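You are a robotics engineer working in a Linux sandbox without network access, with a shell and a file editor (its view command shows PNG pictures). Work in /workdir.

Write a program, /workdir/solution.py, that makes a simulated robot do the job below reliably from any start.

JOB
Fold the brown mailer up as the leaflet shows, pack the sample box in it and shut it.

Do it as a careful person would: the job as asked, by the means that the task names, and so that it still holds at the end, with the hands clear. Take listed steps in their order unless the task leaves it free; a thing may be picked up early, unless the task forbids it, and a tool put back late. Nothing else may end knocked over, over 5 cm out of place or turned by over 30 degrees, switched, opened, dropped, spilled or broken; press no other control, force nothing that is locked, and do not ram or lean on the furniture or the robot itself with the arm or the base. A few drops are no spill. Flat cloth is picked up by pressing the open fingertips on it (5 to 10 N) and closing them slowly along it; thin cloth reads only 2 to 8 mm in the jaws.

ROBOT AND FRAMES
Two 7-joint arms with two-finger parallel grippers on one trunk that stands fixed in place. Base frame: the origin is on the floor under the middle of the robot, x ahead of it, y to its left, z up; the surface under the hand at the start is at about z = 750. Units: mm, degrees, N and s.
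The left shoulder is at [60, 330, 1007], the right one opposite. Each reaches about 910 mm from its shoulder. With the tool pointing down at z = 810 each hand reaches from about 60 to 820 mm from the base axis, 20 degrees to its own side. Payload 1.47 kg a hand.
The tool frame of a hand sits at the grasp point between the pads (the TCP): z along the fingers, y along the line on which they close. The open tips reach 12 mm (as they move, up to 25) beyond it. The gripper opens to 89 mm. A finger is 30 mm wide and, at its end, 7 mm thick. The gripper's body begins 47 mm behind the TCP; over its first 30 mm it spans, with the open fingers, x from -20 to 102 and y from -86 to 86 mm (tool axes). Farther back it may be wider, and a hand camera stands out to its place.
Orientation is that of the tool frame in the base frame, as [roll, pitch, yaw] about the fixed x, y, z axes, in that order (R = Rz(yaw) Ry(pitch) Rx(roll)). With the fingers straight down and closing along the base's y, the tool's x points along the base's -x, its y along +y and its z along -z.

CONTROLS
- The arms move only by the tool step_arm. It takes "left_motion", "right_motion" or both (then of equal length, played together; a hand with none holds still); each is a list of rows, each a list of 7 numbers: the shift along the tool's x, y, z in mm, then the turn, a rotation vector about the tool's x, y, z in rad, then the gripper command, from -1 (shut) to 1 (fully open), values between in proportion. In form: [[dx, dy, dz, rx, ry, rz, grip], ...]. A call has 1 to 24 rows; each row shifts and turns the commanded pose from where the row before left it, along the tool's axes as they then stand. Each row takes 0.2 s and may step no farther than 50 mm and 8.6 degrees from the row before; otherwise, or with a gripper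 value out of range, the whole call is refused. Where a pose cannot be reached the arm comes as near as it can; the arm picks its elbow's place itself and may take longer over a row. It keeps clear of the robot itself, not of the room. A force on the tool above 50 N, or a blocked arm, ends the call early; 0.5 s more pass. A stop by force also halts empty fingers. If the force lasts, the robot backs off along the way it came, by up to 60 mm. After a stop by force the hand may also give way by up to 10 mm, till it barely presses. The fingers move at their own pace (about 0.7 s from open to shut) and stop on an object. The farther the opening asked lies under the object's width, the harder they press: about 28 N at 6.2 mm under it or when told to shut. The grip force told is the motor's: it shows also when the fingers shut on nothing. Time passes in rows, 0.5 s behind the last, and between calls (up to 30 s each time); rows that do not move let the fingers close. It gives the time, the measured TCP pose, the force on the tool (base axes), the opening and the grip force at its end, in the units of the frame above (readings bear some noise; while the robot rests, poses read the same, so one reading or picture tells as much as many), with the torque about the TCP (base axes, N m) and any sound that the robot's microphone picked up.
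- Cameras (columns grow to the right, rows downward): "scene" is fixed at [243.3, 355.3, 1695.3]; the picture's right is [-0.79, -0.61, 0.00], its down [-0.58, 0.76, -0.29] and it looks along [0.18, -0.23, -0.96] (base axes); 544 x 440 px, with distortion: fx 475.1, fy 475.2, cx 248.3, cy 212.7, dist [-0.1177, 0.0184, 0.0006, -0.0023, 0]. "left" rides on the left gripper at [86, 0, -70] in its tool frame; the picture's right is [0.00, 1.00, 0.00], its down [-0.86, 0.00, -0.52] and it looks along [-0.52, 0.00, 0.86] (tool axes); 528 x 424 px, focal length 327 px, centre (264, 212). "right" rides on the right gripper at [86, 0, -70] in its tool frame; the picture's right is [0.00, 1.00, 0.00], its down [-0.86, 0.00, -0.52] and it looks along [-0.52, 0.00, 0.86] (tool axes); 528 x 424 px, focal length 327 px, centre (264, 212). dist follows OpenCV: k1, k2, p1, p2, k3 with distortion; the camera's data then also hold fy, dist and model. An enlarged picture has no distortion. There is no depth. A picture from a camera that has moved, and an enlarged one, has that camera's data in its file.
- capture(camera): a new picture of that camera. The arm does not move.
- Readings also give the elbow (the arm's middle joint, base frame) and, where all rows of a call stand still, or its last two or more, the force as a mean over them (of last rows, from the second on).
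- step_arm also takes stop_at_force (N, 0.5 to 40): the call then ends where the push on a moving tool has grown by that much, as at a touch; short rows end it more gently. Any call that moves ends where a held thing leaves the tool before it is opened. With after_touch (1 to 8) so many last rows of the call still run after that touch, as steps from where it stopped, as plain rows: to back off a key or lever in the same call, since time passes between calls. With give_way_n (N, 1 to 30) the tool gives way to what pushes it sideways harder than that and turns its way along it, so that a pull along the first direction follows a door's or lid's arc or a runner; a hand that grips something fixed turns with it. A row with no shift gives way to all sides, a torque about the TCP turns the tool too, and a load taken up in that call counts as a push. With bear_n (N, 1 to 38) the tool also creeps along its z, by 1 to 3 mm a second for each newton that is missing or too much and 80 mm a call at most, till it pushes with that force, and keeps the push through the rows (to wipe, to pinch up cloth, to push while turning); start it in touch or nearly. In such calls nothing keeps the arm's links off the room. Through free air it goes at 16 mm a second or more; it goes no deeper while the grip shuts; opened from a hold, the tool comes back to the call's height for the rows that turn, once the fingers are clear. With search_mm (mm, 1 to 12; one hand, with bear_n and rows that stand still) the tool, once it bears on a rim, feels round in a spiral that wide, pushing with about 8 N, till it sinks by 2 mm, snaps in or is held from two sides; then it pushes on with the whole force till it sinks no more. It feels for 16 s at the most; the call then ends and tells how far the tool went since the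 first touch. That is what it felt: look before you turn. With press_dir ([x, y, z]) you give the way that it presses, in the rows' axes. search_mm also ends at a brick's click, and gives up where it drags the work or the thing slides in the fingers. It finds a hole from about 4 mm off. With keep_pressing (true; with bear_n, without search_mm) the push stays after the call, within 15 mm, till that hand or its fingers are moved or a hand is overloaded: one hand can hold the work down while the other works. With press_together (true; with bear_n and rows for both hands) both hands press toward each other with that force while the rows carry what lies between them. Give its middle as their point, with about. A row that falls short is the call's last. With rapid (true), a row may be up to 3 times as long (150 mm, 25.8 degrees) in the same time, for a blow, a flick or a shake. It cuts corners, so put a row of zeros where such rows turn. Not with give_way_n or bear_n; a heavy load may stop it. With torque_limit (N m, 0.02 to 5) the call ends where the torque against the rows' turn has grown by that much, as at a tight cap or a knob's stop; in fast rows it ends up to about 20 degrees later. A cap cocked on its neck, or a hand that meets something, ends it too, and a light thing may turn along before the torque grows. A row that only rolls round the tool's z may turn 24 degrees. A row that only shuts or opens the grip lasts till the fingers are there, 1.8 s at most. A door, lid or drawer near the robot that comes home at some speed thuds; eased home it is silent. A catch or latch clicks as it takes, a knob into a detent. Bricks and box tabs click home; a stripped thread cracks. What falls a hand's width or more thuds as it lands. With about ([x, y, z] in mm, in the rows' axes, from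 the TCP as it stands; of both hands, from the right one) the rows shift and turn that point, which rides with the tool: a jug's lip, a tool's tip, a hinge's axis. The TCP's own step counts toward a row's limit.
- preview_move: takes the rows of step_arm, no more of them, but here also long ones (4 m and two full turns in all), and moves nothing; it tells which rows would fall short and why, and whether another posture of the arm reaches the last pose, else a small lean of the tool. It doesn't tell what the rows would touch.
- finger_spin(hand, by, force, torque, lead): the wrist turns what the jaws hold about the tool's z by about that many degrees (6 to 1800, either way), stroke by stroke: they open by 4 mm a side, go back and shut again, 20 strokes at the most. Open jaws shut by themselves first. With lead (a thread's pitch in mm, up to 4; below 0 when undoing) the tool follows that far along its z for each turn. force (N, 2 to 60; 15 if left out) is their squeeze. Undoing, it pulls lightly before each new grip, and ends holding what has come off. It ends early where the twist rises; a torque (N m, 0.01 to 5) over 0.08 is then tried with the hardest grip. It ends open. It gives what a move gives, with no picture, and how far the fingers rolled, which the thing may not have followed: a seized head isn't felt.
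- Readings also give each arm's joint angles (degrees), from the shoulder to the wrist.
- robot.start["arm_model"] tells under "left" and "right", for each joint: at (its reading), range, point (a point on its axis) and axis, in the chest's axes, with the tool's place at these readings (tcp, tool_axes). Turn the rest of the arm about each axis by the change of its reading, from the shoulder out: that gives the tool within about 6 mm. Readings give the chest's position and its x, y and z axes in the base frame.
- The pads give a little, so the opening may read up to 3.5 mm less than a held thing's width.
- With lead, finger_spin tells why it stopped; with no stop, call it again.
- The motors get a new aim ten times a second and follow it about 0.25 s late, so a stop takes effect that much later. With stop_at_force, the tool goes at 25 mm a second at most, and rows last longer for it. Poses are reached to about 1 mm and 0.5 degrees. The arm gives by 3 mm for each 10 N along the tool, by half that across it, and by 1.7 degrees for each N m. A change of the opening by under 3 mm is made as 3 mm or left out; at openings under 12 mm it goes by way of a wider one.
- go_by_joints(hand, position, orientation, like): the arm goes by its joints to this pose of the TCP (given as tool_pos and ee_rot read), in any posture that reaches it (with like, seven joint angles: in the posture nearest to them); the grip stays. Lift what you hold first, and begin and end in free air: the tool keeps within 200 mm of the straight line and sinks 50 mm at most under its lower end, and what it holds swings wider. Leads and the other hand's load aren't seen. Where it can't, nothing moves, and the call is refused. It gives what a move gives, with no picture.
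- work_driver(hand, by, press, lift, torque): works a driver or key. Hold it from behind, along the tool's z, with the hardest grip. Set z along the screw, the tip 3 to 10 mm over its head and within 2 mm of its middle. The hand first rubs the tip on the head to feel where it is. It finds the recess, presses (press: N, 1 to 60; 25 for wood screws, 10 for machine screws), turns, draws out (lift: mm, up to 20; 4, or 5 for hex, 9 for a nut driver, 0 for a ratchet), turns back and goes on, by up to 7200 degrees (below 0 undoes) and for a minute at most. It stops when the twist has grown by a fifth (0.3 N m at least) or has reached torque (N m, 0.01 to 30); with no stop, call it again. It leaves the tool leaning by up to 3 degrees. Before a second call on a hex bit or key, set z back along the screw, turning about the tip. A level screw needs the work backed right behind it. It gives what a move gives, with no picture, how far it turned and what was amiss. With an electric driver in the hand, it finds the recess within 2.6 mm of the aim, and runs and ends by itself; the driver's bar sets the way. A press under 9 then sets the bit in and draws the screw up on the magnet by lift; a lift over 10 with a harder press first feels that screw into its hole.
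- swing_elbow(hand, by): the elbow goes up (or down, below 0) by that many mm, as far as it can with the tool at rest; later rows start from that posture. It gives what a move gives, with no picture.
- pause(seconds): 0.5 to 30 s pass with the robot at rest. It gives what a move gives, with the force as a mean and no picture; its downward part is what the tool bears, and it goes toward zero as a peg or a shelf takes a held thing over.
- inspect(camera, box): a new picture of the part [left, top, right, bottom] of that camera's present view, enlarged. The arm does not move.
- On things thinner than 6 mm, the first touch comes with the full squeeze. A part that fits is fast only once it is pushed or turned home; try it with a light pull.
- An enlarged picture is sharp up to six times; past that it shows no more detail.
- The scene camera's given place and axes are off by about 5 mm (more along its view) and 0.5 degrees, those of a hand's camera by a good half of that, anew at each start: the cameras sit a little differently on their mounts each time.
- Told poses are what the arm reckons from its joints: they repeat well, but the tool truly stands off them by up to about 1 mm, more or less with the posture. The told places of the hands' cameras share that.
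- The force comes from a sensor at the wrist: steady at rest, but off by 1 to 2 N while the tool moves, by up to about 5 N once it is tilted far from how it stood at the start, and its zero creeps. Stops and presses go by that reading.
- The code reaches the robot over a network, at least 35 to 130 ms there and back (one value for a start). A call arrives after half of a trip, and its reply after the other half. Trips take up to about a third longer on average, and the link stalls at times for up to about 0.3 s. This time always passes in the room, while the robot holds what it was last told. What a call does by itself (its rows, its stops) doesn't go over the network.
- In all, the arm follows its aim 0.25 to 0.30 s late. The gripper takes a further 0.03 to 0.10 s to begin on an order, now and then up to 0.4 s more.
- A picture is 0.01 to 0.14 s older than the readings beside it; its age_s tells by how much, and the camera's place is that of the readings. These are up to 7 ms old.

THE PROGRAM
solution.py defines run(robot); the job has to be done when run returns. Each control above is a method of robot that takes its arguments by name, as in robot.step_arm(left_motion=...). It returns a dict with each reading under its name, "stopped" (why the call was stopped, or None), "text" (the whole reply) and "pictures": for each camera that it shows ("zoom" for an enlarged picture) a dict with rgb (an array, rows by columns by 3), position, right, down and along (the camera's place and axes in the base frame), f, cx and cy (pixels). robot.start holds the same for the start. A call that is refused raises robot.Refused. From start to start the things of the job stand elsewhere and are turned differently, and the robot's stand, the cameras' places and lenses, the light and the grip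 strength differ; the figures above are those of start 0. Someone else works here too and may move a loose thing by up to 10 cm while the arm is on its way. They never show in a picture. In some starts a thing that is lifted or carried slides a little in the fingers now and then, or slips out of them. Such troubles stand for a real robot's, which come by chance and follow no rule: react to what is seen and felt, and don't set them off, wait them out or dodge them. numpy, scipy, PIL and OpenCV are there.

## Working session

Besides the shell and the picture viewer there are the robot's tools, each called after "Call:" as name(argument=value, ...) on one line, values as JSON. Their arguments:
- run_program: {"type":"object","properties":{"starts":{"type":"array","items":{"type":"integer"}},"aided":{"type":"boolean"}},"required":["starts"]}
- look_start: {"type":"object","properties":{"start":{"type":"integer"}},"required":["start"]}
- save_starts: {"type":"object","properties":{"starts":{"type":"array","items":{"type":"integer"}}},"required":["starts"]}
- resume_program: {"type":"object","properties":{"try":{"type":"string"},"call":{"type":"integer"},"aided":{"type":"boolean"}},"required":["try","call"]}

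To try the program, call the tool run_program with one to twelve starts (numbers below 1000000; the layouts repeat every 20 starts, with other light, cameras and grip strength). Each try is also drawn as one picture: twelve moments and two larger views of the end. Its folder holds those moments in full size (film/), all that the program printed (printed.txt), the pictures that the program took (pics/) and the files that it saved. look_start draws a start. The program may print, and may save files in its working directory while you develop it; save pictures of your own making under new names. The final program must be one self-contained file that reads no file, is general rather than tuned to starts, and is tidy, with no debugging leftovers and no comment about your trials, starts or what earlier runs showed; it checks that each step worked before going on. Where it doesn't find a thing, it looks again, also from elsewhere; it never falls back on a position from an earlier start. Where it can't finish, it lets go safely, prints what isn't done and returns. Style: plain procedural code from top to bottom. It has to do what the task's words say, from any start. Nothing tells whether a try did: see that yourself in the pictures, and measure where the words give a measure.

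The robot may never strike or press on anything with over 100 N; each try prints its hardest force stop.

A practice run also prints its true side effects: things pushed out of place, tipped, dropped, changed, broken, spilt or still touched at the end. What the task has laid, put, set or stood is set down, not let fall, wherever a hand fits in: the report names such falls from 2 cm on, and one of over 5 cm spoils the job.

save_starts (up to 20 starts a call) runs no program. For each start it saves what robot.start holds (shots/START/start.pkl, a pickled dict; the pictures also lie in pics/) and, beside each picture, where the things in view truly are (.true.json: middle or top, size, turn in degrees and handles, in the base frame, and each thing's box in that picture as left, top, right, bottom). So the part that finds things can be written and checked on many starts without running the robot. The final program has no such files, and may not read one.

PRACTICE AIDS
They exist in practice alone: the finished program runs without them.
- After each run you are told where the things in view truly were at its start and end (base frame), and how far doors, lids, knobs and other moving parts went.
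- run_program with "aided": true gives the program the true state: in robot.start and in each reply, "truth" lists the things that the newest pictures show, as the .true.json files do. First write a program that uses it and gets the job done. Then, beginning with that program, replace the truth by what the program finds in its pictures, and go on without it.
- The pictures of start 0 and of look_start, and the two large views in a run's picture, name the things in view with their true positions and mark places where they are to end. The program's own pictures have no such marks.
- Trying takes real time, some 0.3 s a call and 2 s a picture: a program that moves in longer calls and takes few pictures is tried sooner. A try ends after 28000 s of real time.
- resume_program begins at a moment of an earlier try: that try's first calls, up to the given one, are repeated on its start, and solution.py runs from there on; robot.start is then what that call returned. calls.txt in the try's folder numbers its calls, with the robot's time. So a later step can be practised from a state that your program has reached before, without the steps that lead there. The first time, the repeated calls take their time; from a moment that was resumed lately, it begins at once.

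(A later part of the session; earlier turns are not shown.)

View /workdir/dev/troubles.png

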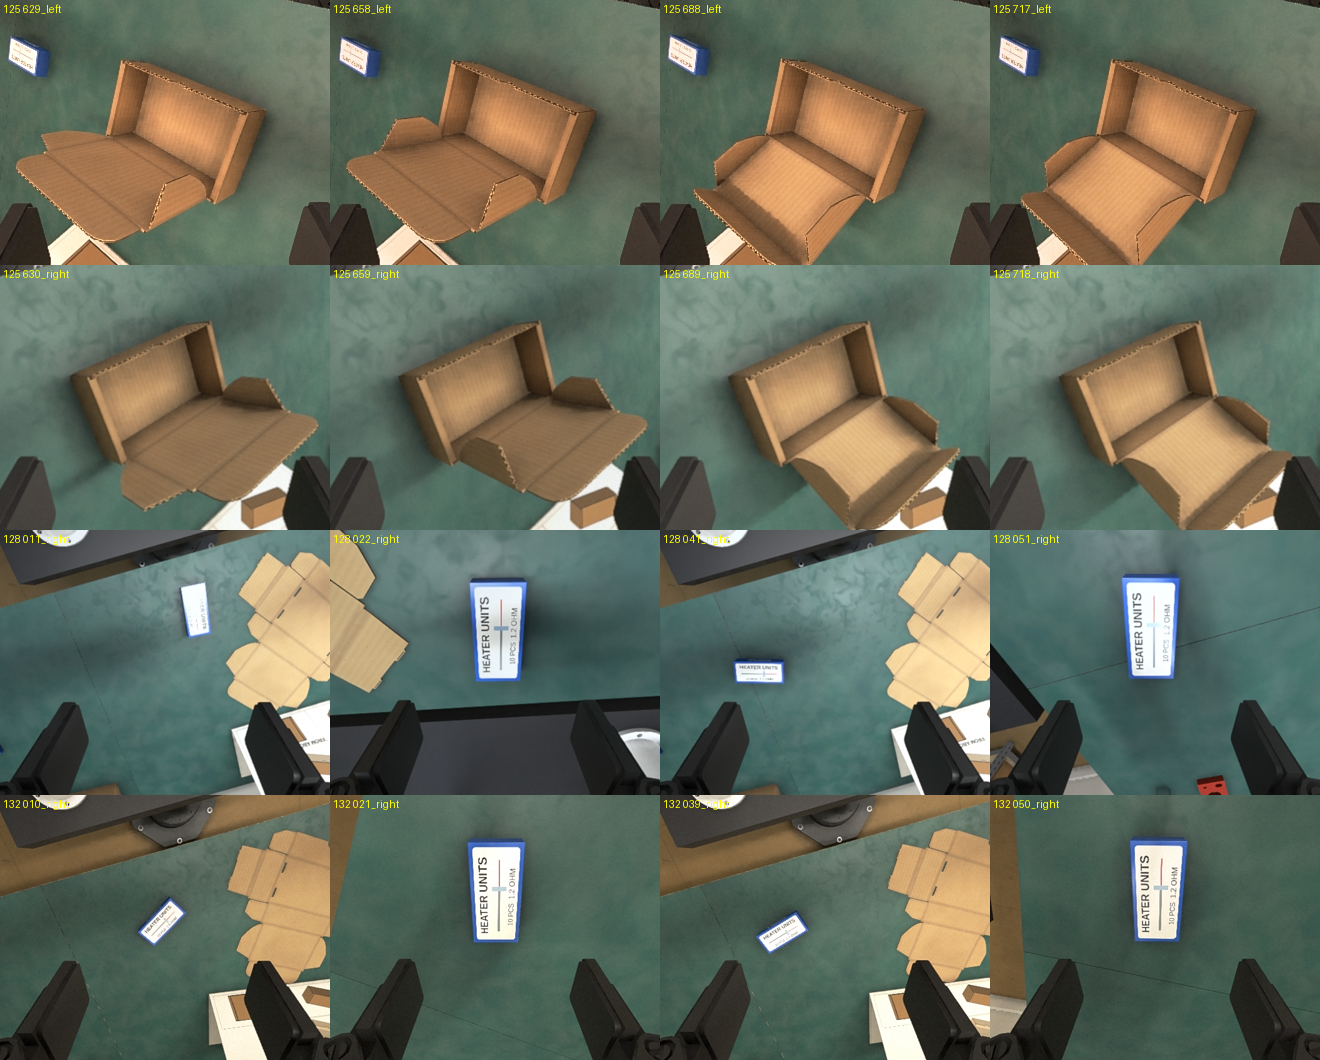

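```bash
cd /workdir && cmp solution.py bak/final_092.py && echo same && wc -l solution.py src/*
```

```text
same
  1346 solution.py
   358 src/a_core.py
   290 src/b_see.py
   224 src/b_tplace.py
   273 src/c_fold.py
   136 src/d_lid.py
   111 src/e_main.py
  2738 total
```

```bash
cd /workdir && sed -n 1,420p solution.py
```

```text
"""Fold the mailer, pack the sample box in it and shut it.

The sample box is set aside and the blank is slid in front of the robot. Then one hand holds the blank down while the
other folds, in the leaflet's order. Card springs back, so each crease is bent past its angle and held for a while.
After each step a model of the mailer is fitted to the hand cameras' pictures, and a step that failed is done again.

Lengths are in mm, angles in degrees. A side is 1 (left) or -1 (right). A waypoint is a hand's position, rotation
and opening. The mailer's frame has its origin under the middle of the base, u toward the lid and v to the left.
"""
import itertools
import re

import cv2
import numpy as np
from scipy.ndimage import minimum_filter1d
from scipy.optimize import least_squares
from scipy.spatial.transform import Rotation

HAND = {1: "left", -1: "right"}
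CARD = 2.8           # the card's thickness
TABLE_HEIGHT = 750

machine = None
last = {}      # the newest readings
aim = {}       # side -> commanded (position, rotation, opening)
holding = {}   # side -> (force at rest, force to press with), while that hand holds the mailer down
sounds = []    # all that the microphone has picked up
seen = []      # the pictures of the latest look at the mailer
mailer = {}    # the middle of its base (x, y, z), its yaw, the angle of each crease, and each hand camera's six errors


class Trouble(Exception):
    """A step that did not work."""


# ---------------------------------------------------------------- geometry

def vec(*values):
    return np.array(values, float)


def unit(v):
    return v / np.linalg.norm(v)


def cos(degrees):
    return np.cos(np.radians(degrees))


def sin(degrees):
    return np.sin(np.radians(degrees))


def turn(axis, degrees):
    return Rotation.from_euler(axis, degrees, degrees=True).as_matrix()


def wrap(degrees):
    return (degrees + 180) % 360 - 180


def tip(opening):
    """How far the fingertips stand beyond the TCP."""
    return np.sqrt(55 ** 2 - (opening / 2 - 8.9) ** 2) - 30.04


def leaning(forward, left, camera=180):
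    """A tool that points down, its body leaning by these angles, its camera at this bearing."""
    z = -unit(vec(sin(forward) / cos(forward), sin(left) / cos(left), 1))
    x = vec(cos(camera), sin(camera), 0)
    x = unit(x - z * (x @ z))
    return np.column_stack([x, np.cross(z, x), z])


def placed(point, rotation, opening, x=0.0, y=0.0):
    """The waypoint that brings the spot (x, y) of the fingertips' plane to a point of the base frame."""
    return point - rotation @ vec(x, y, tip(opening)), rotation, opening


def origin():
    return vec(mailer["x"], mailer["y"], mailer["z"])


def from_mailer(point):
    return origin() + turn("z", mailer["yaw"]) @ point


def in_mailer(point):
    return turn("z", mailer["yaw"]).T @ (point - origin())


def on_mailer(point, rotation, opening, x=0.0, y=0.0):
    """As placed, with point and rotation in the mailer's frame."""
    return placed(from_mailer(point), turn("z", mailer["yaw"]) @ rotation, opening, x, y)


# ---------------------------------------------------------------- moving

def noted(reply):
    """Keep a reply's readings and sounds."""
    if "left_tool_pos" in reply:
        last.clear()
        last.update(reply)
    sounds.extend(re.findall(r"\w+", " ".join(re.findall(r"heard: (.*)", reply.get("text", "")))))
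    return reply


def measured(side):
    hand = HAND[side]
    return vec(*last[hand + "_tool_pos"]), Rotation.from_euler("xyz", last[hand + "_ee_rot"], degrees=True).as_matrix()


def fingertip(side, x=0.0, y=0.0):
    position, rotation = measured(side)
    return position + rotation @ vec(x, y, tip(aim[side][2]))


def force(side):
    return vec(*last.get(HAND[side] + "_mean force", last[HAND[side] + "_wrist_force"]))


def width(side):
    return last[HAND[side] + "_width"]


def wait(seconds):
    noted(machine.pause(seconds=seconds))


def split(start, waypoints, mm, degrees):
    """Poses, one for each row, that lead through the waypoints."""
    poses = []
    for end in waypoints:
        swing = Rotation.from_matrix(start[1].T @ end[1]).as_rotvec()
        steps = max(np.linalg.norm(end[0] - start[0]) / mm, np.degrees(np.linalg.norm(swing)) / degrees, 1)
        count = int(np.ceil(steps - 1e-6))
        for part in np.arange(1, count + 1) / count:
            poses.append((start[0] + part * (end[0] - start[0]),
                          start[1] @ Rotation.from_rotvec(part * swing).as_matrix(),
                          start[2] + part * (end[2] - start[2])))
        start = end
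    return poses


def rows(start, poses):
    """The rows for step_arm that lead from one pose to the next."""
    result = []
    for pose in poses:
        shift = start[1].T @ (pose[0] - start[0])
        swing = Rotation.from_matrix(start[1].T @ pose[1]).as_rotvec()
        result.append([float(value) for value in (*shift, *swing, np.clip(pose[2] / 44.35 - 1, -1, 1))])
        start = pose
    return result


def go(side, *waypoints, mm=30, degrees=8, rest=0, **options):
    """Move one hand through the waypoints. Tells whether it stopped at the force that the options ask for."""
    poses = split(aim[side], waypoints, mm, degrees)
    poses += poses[-1:] * rest
    jolts = 0
    while poses:
        reply = noted(machine.step_arm(**{HAND[side] + "_motion": rows(aim[side], poses[:24])}, **options))
        stopped = reply["stopped"]
        if not stopped and "out of reach" not in reply["text"]:
            aim[side] = poses[:24][-1]
            poses = poses[24:]
            continue
        row = re.search(r"row (\d+)", stopped or reply["text"])
        done = min(int(row.group(1)), len(poses)) if row else 1
        aim[side] = (*measured(side), poses[done - 1][2])
        if not stopped:
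            raise Trouble(f"the {HAND[side]} hand cannot reach its pose")
        if "as much as was asked" not in stopped and "left the tool" not in stopped:
            jolts += 1
            if jolts > 1 or f"({HAND[side]} hand)" in stopped or -side not in holding:    # a holding hand may be jolted once
                raise Trouble(f"the {HAND[side]} hand ran into something")
        if -side in holding:    # any stop makes the other hand give way
            wait(1)
            aim[-side] = (*measured(-side), aim[-side][2])
            press(-side)
        if "as much as was asked" in stopped:
            return True
        poses = split(aim[side], poses[done:done + 1], mm, degrees) + poses[done + 1:]
    return False


def go_together(poses, **options):
    """Move the hands through their poses, one for each row."""
    for first in range(0, max(map(len, poses.values())), 24):
        motions = {HAND[side] + "_motion": rows(aim[side], poses[side][first:first + 24]) for side in poses}
        reply = noted(machine.step_arm(**motions, **options))
        if reply["stopped"] or "out of reach" in reply["text"]:
            aim.update({side: (*measured(side), aim[side][2]) for side in poses})
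            raise Trouble("the hands cannot move together")
        aim.update({side: poses[side][first:first + 24][-1] for side in poses})


def shifted(side, shift, opening=None):
    position, rotation, now = aim[side]
    return position + np.asarray(shift, float), rotation, now if opening is None else opening


def insist(side, waypoint):
    """Go to a waypoint against a springy load, making up for what the arm gives."""
    at_rest = force(side)
    go(side, waypoint, mm=6, rest=2)
    for _ in range(4):
        missing = waypoint[0] - measured(side)[0]
        if np.linalg.norm(missing) < 1 or np.linalg.norm(force(side) - at_rest) > 20:
            return
        go(side, shifted(side, missing), mm=3, rest=2)


def set_opening(side, opening):
    go(side, shifted(side, (0, 0, 0), opening), rest=3)


def kinematics(side, joints):
    """The tool's position and rotation at these joint angles, and how they change with each angle."""
    model = machine.start["arm_model"][HAND[side]]
    shift, rotation, points, axes = vec(*last["chest position"]), np.array(last["chest axes"]).T, [], []
    for point, axis, change in zip(np.array(model["point"]), np.array(model["axis"]), np.radians(joints - model["at"])):
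        points.append(shift + rotation @ point)
        axes.append(rotation @ axis)
        step = cv2.Rodrigues(axis * change)[0]
        shift, rotation = shift + rotation @ (point - step @ point), rotation @ step
    position = shift + rotation @ model["tcp"]
    rates = np.hstack([np.cross(axes, position - points) / 1000, axes]).T
    return position, rotation @ np.array(model["tool_axes"]).T, rates


def solve(side, joints, pose, tries):
    """The joint angles next to the given ones that reach a pose, or None."""
    for _ in range(tries):
        position, rotation, rates = kinematics(side, joints)
        error = np.r_[(pose[0] - position) / 1000, Rotation.from_matrix(pose[1] @ rotation.T).as_rotvec()]
        if np.abs(error).max() < 1e-3:
            return joints
        step = np.degrees(rates.T @ np.linalg.solve(rates @ rates.T + 1e-4 * np.eye(6), error))
        joints = joints + step * min(1, 20 / np.abs(step).max())
    return None


def posture_for(side, path):
    """The cost and the joint angles of the posture from which the arm follows a path most easily."""
    low, high = np.array(machine.start["arm_model"][HAND[side]]["range"]).T
    poses = split(path[0], path[1:], 40, 10)
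    best = np.inf, None
    bearing = np.degrees(np.arctan2(330 - side * path[0][0][1], path[0][0][0]))
    for swivel in (0, 20, 40, 60, 80, 100):
        first = solve(side, vec(bearing + swivel, -15 - swivel / 2, -swivel, 120, -swivel / 2, 70, -90), path[0], 60)
        if first is None:
            continue
        first[6] = wrap(first[6])
        track = [first]
        for pose in poses:
            track.append(solve(side, track[-1], pose, 8))
            if track[-1] is None:
                break
        else:
            margin = min((track - low).min(), (high - track).min())
            cost = 3 * max(20 - margin, 0) + 0.1 * np.abs(np.diff(track, axis=0)).sum() + 0.2 * abs(swivel - 40)
            if margin > 0 and cost < best[0]:
                best = cost, first
    return best


def overhead(side, waypoint):
    """The same pose, higher than anything of the job, and drawn in where the arm would be at full stretch."""
    position, rotation, opening = waypoint
    stretch = (position - 300 * rotation[:, 2])[:2] - vec(60, 330 * side)
    drawn_in = position[:2] - unit(stretch) * max(np.linalg.norm(stretch) - 630, 0)
    return vec(*drawn_in, max(position[2], mailer["z"] + 285)), rotation, opening


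def travel(side, *path):
    """Go by the joints, high above the table, to the start of a path, in a posture that suits all of the path."""
    position, rotation, opening = overhead(side, path[0])
    _, posture = posture_for(side, [overhead(side, path[0]), *path])
    if posture is None:
        raise Trouble(f"the {HAND[side]} hand cannot reach its work")
    if aim[side][0][2] < position[2] - 5:
        go(side, overhead(side, aim[side]), mm=45)
    angles = Rotation.from_matrix(rotation).as_euler("xyz", degrees=True)
    if np.linalg.norm(position - aim[side][0]) > 1 or not np.allclose(rotation, aim[side][1], atol=0.01):
        try:
            noted(machine.go_by_joints(hand=HAND[side], position=position.tolist(), orientation=angles.tolist(),
                                       like=posture.tolist()))
        except machine.Refused as refusal:
            raise Trouble(f"the {HAND[side]} hand finds no way to its work: {refusal}")
    aim[side] = position, rotation, aim[side][2]
    if opening != aim[side][2]:
        set_opening(side, opening)


def drawn_back(waypoint, back=0, up=0):
    position, rotation, opening = waypoint
    return position - back * rotation[:, 2] + vec(0, 0, up), rotation, opening


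def approach(side, path, back=0, up=0):
    """Come to the start of a path from this far back along the fingers, or from above, feeling for anything in the way."""
    travel(side, drawn_back(path[0], back, up), *path)
    go(side, drawn_back(path[0], back, up))
    if go(side, path[0], mm=5, rest=2, stop_at_force=7):
        raise Trouble(f"something is in the way of the {HAND[side]} hand")


def touch_down(side, depth=10):
    """Lower the hand till it feels the surface."""
    if not go(side, shifted(side, (0, 0, -depth)), mm=0.5, stop_at_force=3):
        raise Trouble(f"the {HAND[side]} hand finds no surface under it")


def press(side):
    """Bring a holding hand to its force."""
    at_rest, wanted = holding[side]
    for _ in range(12):
        felt = force(side) - at_rest
        step = (felt - vec(0, 0, wanted)) / vec(2.2, 2.2, 3.6)
        if np.abs(step).max() < 1.1 and felt[2] > 0.75 * wanted:
            return
        touching = felt[2] > 1.5
        go(side, shifted(side, step if touching else (0, 0, step[2])), mm=2 if touching else 0.8, rest=2)
    raise Trouble(f"the {HAND[side]} hand cannot hold the mailer down")


def hold(side, u, v, forward, outward, newtons=26, height=CARD, opening=0, camera=180):
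    """Hold the mailer down, the fingertips' lowest corner at (u, v, height)."""
    rotation = leaning(forward, side * outward, camera)
    corner = -np.sign(rotation[2, :2].round(3)) * (15, opening / 2 + 7)
    approach(side, [on_mailer((u, v, height + 3), rotation, opening, *corner)], up=60)
    holding[side] = force(side), newtons
    press(side)


def let_go(side):
    holding.pop(side, None)
    go(side, shifted(side, (0, 0, 12)), mm=4)
    go(side, shifted(side, (0, 0, 100)))


def recover(trouble):
    """Tell what went wrong and draw the hands back, the working one first."""
    print("Trouble:", trouble)
    for side in sorted(HAND, key=lambda side: side in holding):
        holding.pop(side, None)
        if aim[side][0][2] < mailer["z"] + 250:
            try:
                if last[HAND[side] + "_gripper_force"] > 5 and width(side) > 2:
                    set_opening(side, min(width(side) + 15, 88))
                go(side, shifted(side, -25 * aim[side][1][:, 2]), mm=5)
                go(side, shifted(side, -70 * aim[side][1][:, 2]), mm=15)
            except Trouble as further:
                print("Trouble:", further)


# ---------------------------------------------------------------- the mailer's shape

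def list_panels():
    """name -> (parent, a point of its crease, the axis that it folds up about, the corners of its two faces)."""
    mirrored = lambda outline, side=-1: [(u, side * v) for u, v in outline]
    whole = lambda half: half + mirrored(half)
    ear = [(3.3, 94.5), (3.3, 143.7), (7.3, 147.7), (35.5, 147.7), (49.5, 123), (51, 94.5)]
    inner_wall = [(-54, 158), (54, 158), (-51, 209.7), (51, 209.7), (-41, 212.7), (41, 212.7)]
    wing = [(112.5, 87), (114, 93), (124, 109), (137, 120), (159, 131.3), (198, 131.3), (213, 87)]
    panels = {"base": (None, (56.5, 0), (0, 1), whole([(-56.5, 98), (56.5, 98)])),
              "front wall": ("base", (-56.5, 0), (0, 1), whole([(-109.7, 95.5), (-56.5, 95.5)])),
              "back wall": (None, (56.5, 0), (0, -1), whole([(56.5, 95.5), (110, 95.5)])),
              "lid": ("back wall", (110, 0), (0, -1), whole([(110, 88), (219.5, 88)])),
              "tuck flap": ("lid", (219.5, 0), (0, -1), whole([(219.5, 82.8), (245, 82.8), (260, 76), (266.7, 60)]))}
    for side, hand in HAND.items():
        for name, parent, crease, outline in (
                ("front ear", "front wall", 94.5, [(-56.5 - u, v) for u, v in ear]),
                ("back ear", "back wall", 94.5, [(56.5 + u, v) for u, v in ear]),
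                ("outer wall", "base", 98, [(u, v) for u in (-58.2, 58.2) for v in (98, 151.5)]),
                ("wall top", hand + " outer wall", 151.5, [(u, v) for u in (-54.2, 54.2) for v in (151.5, 158)]),
                ("inner wall", hand + " wall top", 158, inner_wall),
                ("wing", "lid", 87, wing)):
            panels[f"{hand} {name}"] = parent, (0, side * crease), (side, 0), mirrored(outline, side)
    return {name: (parent, vec(*crease, CARD / 2), vec(*axis, 0), vec(*[(u, v, z) for u, v in outline for z in (0, CARD)]))
            for name, (parent, crease, axis, outline) in panels.items()}


PANELS = list_panels()
PANEL_ENDS = np.cumsum([len(panel[3]) for panel in PANELS.values()])


def corners(state):
    """Where the corners of all panels are in the base frame."""
    frames, points = {None: (vec(state["x"], state["y"], state["z"]), turn("z", state["yaw"]))}, []
    for name, (parent, crease, axis, outline) in PANELS.items():
        shift, rotation = frames[parent]
        fold = cv2.Rodrigues(axis * np.radians(state[name]))[0]
        frames[name] = shift + rotation @ (crease - fold @ crease), rotation @ fold
        points.append(frames[name][0] + outline @ frames[name][1].T)
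    return np.vstack(points)


# ---------------------------------------------------------------- seeing

TABLE_COLOUR = vec(82, 109, 98)


def picture(side):
    """A hand camera's picture, its pixels sorted by colour."""
    return sorted_by_colour(dict(noted(machine.capture(camera=HAND[side]))["pictures"][HAND[side]], side=side))


def sorted_by_colour(view):
    """Add masks for card, table, blue and white to a view. The table's green sets the white balance."""
    rgb = cv2.GaussianBlur(view["rgb"].astype(np.float32), (0, 0), 0.8)
    greenish = rgb[rgb[..., 1] > rgb[..., 0] + 8]
    gains = (TABLE_COLOUR / np.median(greenish, axis=0)) ** 0.7 if len(greenish) > 5000 else np.ones(3)
    red, green, blue = cv2.split(np.minimum(rgb * gains / gains.min(), 255))
    total = red + green + blue + 1
    view["warmth"] = red - blue
    view["card"] = red - blue > np.where(green > 245, 22, np.maximum(0.095 * total, 16))    # overexposed card is pale
    view["blue"] = (blue - green > 0.07 * total) & (blue - green > 18)
    view["table"] = (green - red > 0.025 * total) & (green - red > 6) & ~view["blue"]
```

```bash
cd /workdir && sed -n 420,800p solution.py
```

```text
    view["table"] = (green - red > 0.025 * total) & (green - red > 6) & ~view["blue"]
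    view["white"] = ~(view["card"] | view["blue"] | view["table"]) & (total > 420)
    return view


def project(view, points, state):
    """The columns and rows at which a view shows points, allowing for how its camera sits on the mount."""
    error = vec(*[state.get((view["side"], axis), 0) for axis in range(6)])
    axes = np.column_stack([view["right"], view["down"], view["along"]])
    local = ((points - view["position"]) @ axes - error[:3]) @ cv2.Rodrigues(np.radians(error[3:]))[0]
    return local[..., :2] / np.maximum(local[..., 2:], 1) * view["f"] + vec(view["cx"], view["cy"]) - 0.5


def sampled(image, pixels):
    pixels = pixels.astype(np.float32)
    return cv2.remap(image.astype(np.float32), pixels[..., 0], pixels[..., 1], cv2.INTER_LINEAR)


def silhouette(view, pixels):
    """The picture's area that the panels cover, and the numbers of the corners round each panel."""
    mask, rims = np.zeros(view["card"].shape, np.uint8), []
    for numbers in np.split(np.arange(len(pixels)), PANEL_ENDS[:-1]):
        rims.append(numbers[cv2.convexHull(pixels[numbers].astype(np.float32), returnPoints=False)[:, 0]])
        cv2.fillConvexPoly(mask, np.round(pixels[rims[-1]] * 16).astype(np.int32), 1, shift=4)
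    return mask, rims


def overlap(views, state):
    """How many more card pixels than others lie where the mailer would be in this state."""
    points, count = corners(state), 0
    for view in views:
        mask = silhouette(view, project(view, points, state))[0] > 0
        count += np.count_nonzero(mask & view["card"]) - np.count_nonzero(mask & (view["table"] | view["white"]))
    return count


def search(views, creases):
    """Roughly match the mailer's place and these creases to the pictures; in doubt keep what is expected."""
    expected = dict(mailer)
    doubt = lambda state: sum(abs(state[name] - expected[name]) for name in creases)
    merit = lambda state: overlap(views, state) - 2 * doubt(state)
    for step in (16, 8, 4):
        for _ in range(12):
            nearby = [{**mailer, key: mailer[key] + sign * size}
                      for key, size in (("x", step), ("y", step), ("yaw", step / 3)) for sign in (-1, 1)]
            best = max([mailer, *nearby], key=merit)
            if best is mailer:
                break
            mailer.update(best)
        for name in creases:
            angles = range(-46, 91 if name == "lid" else 131, 8) if step > 4 else mailer[name] + vec(-6, -3, 3, 6)
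            mailer.update(max([mailer, *[{**mailer, name: angle} for angle in angles]], key=merit))


def edge_marks(view, reach):
    """Spots on the mailer's expected outline (two corners, the part between them, the normal) and the edges next to them."""
    pixels = project(view, corners(mailer), mailer)
    mask, rims = silhouette(view, pixels)
    spots = [(first, second, part) for rim in rims for first, second in zip(rim, np.roll(rim, -1))
             for length in [np.linalg.norm(pixels[second] - pixels[first])]
             for part in np.arange(3, min(length, 600) - 2.5, 4) / length]
    first, second, part = [np.array(column) for column in zip(*spots)]
    along = pixels[second] - pixels[first]
    spot = pixels[first] + part[:, None] * along
    normal = along[:, ::-1] * vec(1, -1) / np.linalg.norm(along, axis=1)[:, None]
    offsets = np.arange(-reach, reach + 0.1, 0.25)
    line = spot[:, None] + offsets[:, None] * normal[:, None]
    beside = lambda image, shift: sampled(image, line + shift * normal[:, None])
    drop = beside(view["warmth"], -1) - beside(view["warmth"], 1)
    drop *= (beside(view["card"], -2.5) > 0.5) & (beside(view["table"] | view["white"], 2.5) > 0.5)
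    best = np.argmax(drop * (1 - 0.4 * np.abs(offsets) / reach), axis=1)
    outer = sampled(mask, spot[:, None] + vec(2, 4)[:, None] * normal[:, None]).max(axis=1) < 0.5
    keep = outer & (drop.max(axis=1) > 12) & (np.abs(offsets[best]) < reach)
    return first[keep], second[keep], part[keep, None], normal[keep], line[np.arange(len(best)), best][keep]


def adjust(views, spreads):
    """Fit the values named in spreads to the edges in the pictures. Tells how many edge spots then agree."""
    expected, spread = vec(*[mailer.get(key, 0) for key in spreads]), vec(*spreads.values())

    def errors(values):
        state = {**mailer, **dict(zip(spreads, values))}
        points, result = corners(state), [(values - expected) / spread]
        for view, (first, second, part, normal, edge) in zip(views, marks):
            pixels = project(view, points, state)
            result.append((((1 - part) * pixels[first] + part * pixels[second] - edge) * normal).sum(axis=1))
        return np.concatenate(result)

    values = expected
    for reach in (12, 8, 5, 3, 3):
        marks = [edge_marks(view, reach) for view in views]
        values = least_squares(errors, values, loss="cauchy", f_scale=reach / 4, max_nfev=8).x
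        mailer.update(zip(spreads, values))
    return np.count_nonzero(np.abs(errors(values)[len(values):]) < 1)


MAP = np.stack(np.meshgrid(np.arange(0, 1000, 4.0), np.arange(-800, 800, 4.0), indexing="ij"), axis=-1)    # x, y by cell


def mapped(views, colour, height=0):
    """Which cells of the map show a colour, on a level above the table."""
    points = np.dstack([MAP, np.full(MAP.shape[:2], mailer["z"] + height)])
    return np.any([sampled(view[colour], project(view, points, mailer)) > 0.5 for view in views], axis=0)


def find_blank(views):
    """Find the flat blank anywhere on the table."""
    evidence = np.where(mapped(views, "table"), -1, mapped(views, "card")).astype(np.float32)
    best = -np.inf, None
    for yaw in range(-180, 180, 4):
        cells = corners({**mailer, "x": 320, "y": 320, "yaw": yaw})[:, 1::-1] / 4
        inside = np.zeros((161, 161), np.float32)
        for outline in np.split(np.round(cells).astype(np.int32), PANEL_ENDS[:-1]):
            cv2.fillConvexPoly(inside, cv2.convexHull(outline), 1)
        pattern = 2 * inside - cv2.dilate(inside, np.ones((17, 17)))
        match = cv2.filter2D(evidence, -1, pattern / np.abs(pattern).sum(), borderType=cv2.BORDER_CONSTANT)
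        if match.max() > best[0]:
            best = match.max(), dict(zip("xy", MAP.reshape(-1, 2)[match.argmax()]), yaw=yaw)
    if best[0] < 0.6:
        return False
    mailer.update(best[1])
    return adjust(views, {"x": 10, "y": 10, "yaw": 5}) > 100


def find_sample(views, near=None, floor=0):
    """The middle and the bearing of the blue and white sample box, or None."""
    found = []
    for view in views:
        blue = mapped([view], "blue", floor + 16)
        count, labels = cv2.connectedComponents((blue | mapped([view], "white", floor + 16)).astype(np.uint8))
        for label in range(1, count):
            cells = MAP[labels == label].astype(np.float32)
            blue_share = blue[labels == label].mean()
            if len(cells) < 100 or cv2.contourArea(cv2.convexHull(cells)) < 4500 or not 0.05 < blue_share < 0.85:
                continue
            middle, (length, depth), bearing = cv2.minAreaRect(cells)
            if length < depth:
                length, depth, bearing = depth, length, bearing + 90
            if 100 < length < 140 and 42 < depth < 80 and (near is None or np.linalg.norm(middle - near) < 150):
                found.append((length + 2 * depth, vec(*middle), bearing))
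    return min(found, key=lambda option: option[0])[1:] if found else None


def looking(eye, target, bearing):
    """The waypoint from which a hand's camera looks at a target, the picture's top toward this bearing."""
    along = unit(target - eye)
    up = vec(cos(bearing), sin(bearing), 0)
    up = unit(up - along * (up @ along))
    x, z = unit(0.86 * up - 0.52 * along), unit(0.52 * up + 0.86 * along)
    rotation = np.column_stack([x, np.cross(z, x), z])
    return eye - rotation @ vec(86, 0, -70), rotation, 88


def survey(attempt=0):
    """Pictures of the whole table; each further attempt is from other places."""
    ahead, aside = ((0, 0), (110, 60), (0, 170))[attempt % 3]
    for side in sorted(HAND, key=lambda side: -side * aim[side][0][1]):
        y = side * (210 + aside)
        travel(side, looking(vec(250 + ahead, y, mailer["z"] + 480), vec(420 + ahead, y, mailer["z"]), 180 + 15 * side))
    wait(0.5)
    return [picture(side) for side in HAND]


def stand_back(side, attempt=0):
    """Bring a hand to where it is out of the way and sees the mailer."""
    eye = origin() + vec(-130, 230 * side, 380) + attempt * vec(50, 20 * side, 30)
    travel(side, looking(eye, origin() + vec(25, 0, 40), 180 + 20 * side))


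def stand_low(side, attempt=0):
    """Bring a hand to where it sees the mailer from the side, so that the lid shows against the table."""
    eye = origin() + vec(-50, 300 * side, 200) + attempt * vec(30, 10 * side, 20)
    waypoint = looking(eye, origin() + vec(0, 60 * side, 20), 90 * side)
    travel(side, waypoint)
    go(side, waypoint)


def calibrate():
    """Find how the hand cameras sit on their mounts, by looking at the flat blank from several sides."""
    middle, views = origin() + vec(45, 0, 0), []
    stand_back(1)
    stand_back(-1)
    for side in HAND:
        for eye, bearing in ((vec(0, 230 * side, 390), 90 * side), (vec(-30, 40 * side, 430), -90 * side)):
            travel(side, looking(middle + eye, middle, bearing))
            wait(0.5)
            views.append(picture(side))
        stand_back(side)
        wait(0.5)
        views.append(picture(side))
    mounts = {(side, axis): 3 if axis < 3 else 0.4 for side in HAND for axis in range(6)}
    if adjust(views, {"x": 10, "y": 10, "yaw": 5, **mounts}) < 400:
        raise Trouble("the pictures of the blank do not agree")
    adjust(views[2::3], mounts)


def fit(views, creases):
    """Fit the mailer's place and these creases to the pictures. Tells how many edge spots agree."""
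    search(views, creases)
    return adjust(views, {"x": 10, "y": 10, "yaw": 5, **dict.fromkeys(creases, 10)})


def look(expected, stand=stand_back):
    """Find anew the mailer's place and some of its creases, given the angles that these should have now."""
    before = {**mailer, **expected}
    for attempt in range(3):
        try:
            for side in HAND:
                stand(side, attempt)
        except Trouble as trouble:
            recover(trouble)
            continue
        wait(0.5)
        seen[:] = [picture(side) for side in HAND]
        mailer.update(before)
        count = fit(seen, expected)
        if count > 80:
            return
        mailer.update(before)
    raise Trouble("the mailer is not to be seen")


# ---------------------------------------------------------------- the sample box

def locate_sample():
    """The sample box's place and the pictures that show it."""
    for attempt in range(3):
        views = survey(attempt)
        sample = find_sample(views)
        if sample:
            return sample, views
    raise Trouble("the sample box is not to be found")


def with_sample(point, bearing, opening=44):
    """The waypoint at which the middle of the held sample box's underside is at a point; its opening may be a wider one."""
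    return *placed(point + vec(0, 0, 10), leaning(0, 0, bearing), 44)[:2], opening


def reach_sample(sample, path):
    """Bring the open fingers round the sample box on the table, after a closer look at it."""
    at = lambda height: with_sample(vec(*sample[0], mailer["z"] + height), (sample[1] + 20) % 180 - 20, 85)
    travel(-1, at(140), at(0), *path)
    go(-1, at(120), rest=3)
    sample = find_sample([picture(-1)], sample[0])
    if not sample:
        raise Trouble("the sample box has gone")
    go(-1, at(120), at(20))
    if go(-1, at(0), mm=5, rest=1, stop_at_force=6):
        raise Trouble("a finger came down on the sample box")


def carry_sample(path):
    """Grip the sample box that lies between the fingers, carry it along a path and set it down."""
    gripped = lambda: 47 < width(-1) < 55
    set_opening(-1, 44)
    for waypoint in [shifted(-1, (0, 0, 15)), *path]:
        if gripped():
            go(-1, waypoint, mm=15, degrees=5, rest=1)
    if not gripped():
        raise Trouble("the sample box is not in the fingers")
    touch_down(-1, 65)
    set_opening(-1, 62)
    go(-1, shifted(-1, (0, 0, 70)), mm=10)


def park_sample():
    """Set the sample box aside, out of the way of the blank and the hands."""
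    for _ in range(5):
        sample, views = locate_sample()
        if sample[0][1] < -385:
            return
        free = mapped(views + survey(1), "table") | (np.linalg.norm(MAP - sample[0], axis=-1) < 85)
        free = cv2.erode(cv2.medianBlur(free.astype(np.uint8), 5), np.ones((39, 33))) > 0
        spots = MAP[free & (MAP[..., 1] < -405)]
        if not len(spots):
            raise Trouble("there is no room to set the sample box aside")
        spot = spots[np.argmin(np.linalg.norm(spots - vec(400, -410), axis=1))]
        path = [with_sample(vec(*spot, mailer["z"] + 12), 90)]
        try:
            reach_sample(sample, path)
            carry_sample(path)
        except Trouble as trouble:
            recover(trouble)
    raise Trouble("the sample box could not be set aside")


# ---------------------------------------------------------------- bringing the blank in front of the robot

TURNING_POINT = 45                                      # how far behind the base's middle the blank balances
ENDS = {0: 221.7, 90: 212.7, 180: 154.7, 270: 212.7}    # the bearing of each of its four ends -> its distance
HAND_OUTLINE = vec(*[(x * 15, y * 34, 18) for x in (-1, 1) for y in (-1, 1)],
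                   *[(x * 20, y * 75, -37) for x in (-1, 1) for y in (-1, 1)], (109, 0, -68), (-58, 0, -85))


def at_end(end, camera, place, gap=0.0, height=0.0):
    """Both fingers' narrow sides at an end of the blank, when its turning point is at place (x, y, yaw)."""
    outward = vec(cos(place[2] + end), sin(place[2] + end), 0)
    point = vec(*place[:2], mailer["z"] + height) + (ENDS[end] + gap) * outward
    if end % 180:
        point -= TURNING_POINT * vec(cos(place[2]), sin(place[2]), 0)
    return placed(point, leaning(*-2 * outward[:2], place[2] + end + camera), 53, -15 * cos(camera))


def leaflet_foot(views, table_edge):
    """For each y of the map, how far ahead the table is clear of the leaflet."""
    white = np.any([cv2.morphologyEx(mapped([view], "white").astype(np.uint8), cv2.MORPH_OPEN, np.ones((3, 3)))
                    for view in views], axis=0)
    return minimum_filter1d(np.where(white & (MAP[..., 0] > table_edge + 330), MAP[..., 0], 1000).min(axis=0), 7)


def clearance(points, foot):
    """How far the nearest of some points stays from the leaflet, which leans back from its foot."""
    return (np.interp(points[:, 1], MAP[0, :, 1], foot) + 0.45 * (points[:, 2] - mailer["z"]) - points[:, 0]).min()


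def list_strokes(start, turning_x, goal_x):
    """Ways to slide the blank toward its place, best first: the end for each hand, and the stations."""
    options = []
    for end in ENDS:
        bearing = wrap(start[2] + end)
        for part in (1, 0.6, 0.3) if 25 < bearing < 155 else ():
            yaw = start[2] + part * np.clip(-start[2], 35 - bearing, 145 - bearing)
            stations = [start, vec(min(start[0], turning_x), *start[1:]), vec(turning_x, 0, yaw),
                        vec(goal_x if abs(yaw) < 5 else turning_x, 0, yaw)]
            options.append((abs(yaw), {1: end, -1: (end + 180) % 360}, stations))
        push = -vec(cos(bearing), sin(bearing), 0)
        weighted = push[:2] * (5, 1)    # there is less room along x than along y
        gain = weighted @ (vec(turning_x, 0) - start[:2]) / (weighted @ push[:2])
        if gain > 30:
            options += [(1000 - gain, {side: end}, [start, start + min(gain, 140) * push]) for side in HAND]
    return [option[1:] for option in sorted(options, key=lambda option: option[0])]


def grip_cost(side, end, camera, places, table_edge, foot, margin):
    """How awkward it is for a hand to follow an end of the blank; infinite if it cannot, or would meet the leaflet."""
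    path = [at_end(end, camera, place, 6 if number else 15) for number, place in enumerate(places)]
    outlines = [position + HAND_OUTLINE @ rotation.T for position, rotation, _ in path]
    if outlines[0][:4, 0].max() < table_edge + 8 or clearance(np.vstack(outlines), foot) < margin:
        return np.inf
    return posture_for(side, [overhead(side, path[0]), *path])[0]


def plan_stroke(strokes, table_edge, foot):
    """The first stroke within reach that spares the leaflet: each hand's end and camera bearing, and the blank's places."""
    for margin, (ends, stations) in itertools.product((12, 2, -10, -24), strokes):
        places = [first + part * (second - first) for first, second in zip(stations, stations[1:])
                  for part in np.linspace(0, 1, 2 + int(np.linalg.norm((second - first) * (1, 1, 4)) / 5))]
        some = places[::8] + places[-1:]
        states = [{**mailer, "x": x - TURNING_POINT * cos(yaw), "y": y - TURNING_POINT * sin(yaw), "yaw": yaw}
                  for x, y, yaw in some]
        gaps = [clearance(corners(state), foot) for state in states]
        if min(gaps) < min(gaps[0] - 4, 2):
            continue
        grips = {}
        for side, end in ends.items():
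            cost, camera = min((grip_cost(side, end, camera, some, table_edge, foot, margin), camera) for camera in (0, 180))
            if cost < np.inf:
                grips[side] = end, camera
        if len(grips) == len(ends):
            return grips, places
    raise Trouble("the hands cannot reach round the blank")


def slide_blank(grips, places):
    """Take the blank lightly between the fingers of both hands, end to end, and slide it along."""
    height = lambda side: fingertip(side, -15 * cos(grips[side][1]))[2] - mailer["z"]
    for side in sorted(grips, key=lambda side: side * (aim[side][0][1] - at_end(*grips[side], places[0])[0][1])):
        travel(side, *[at_end(*grips[side], place, 12) for place in places[::8] + places[-1:]])
    for side, grip in grips.items():
        go(side, at_end(*grip, places[0], 15, 40))
        go(side, at_end(*grip, places[0], 15, 7), mm=10, rest=1)
        touch_down(side, 16)
    table = {side: height(side) for side in grips}
    if np.ptp(list(table.values())) > 2:
        raise Trouble("a finger came down on the blank")
    level = {side: table[side] + 1 for side in grips}

    def move(steps, lift=0, **options):
        go_together({side: [at_end(*grip, place, gap, level[side] + lift) for place, gap in steps + steps[-1:] * 2]
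                     for side, grip in grips.items()}, **options)
```

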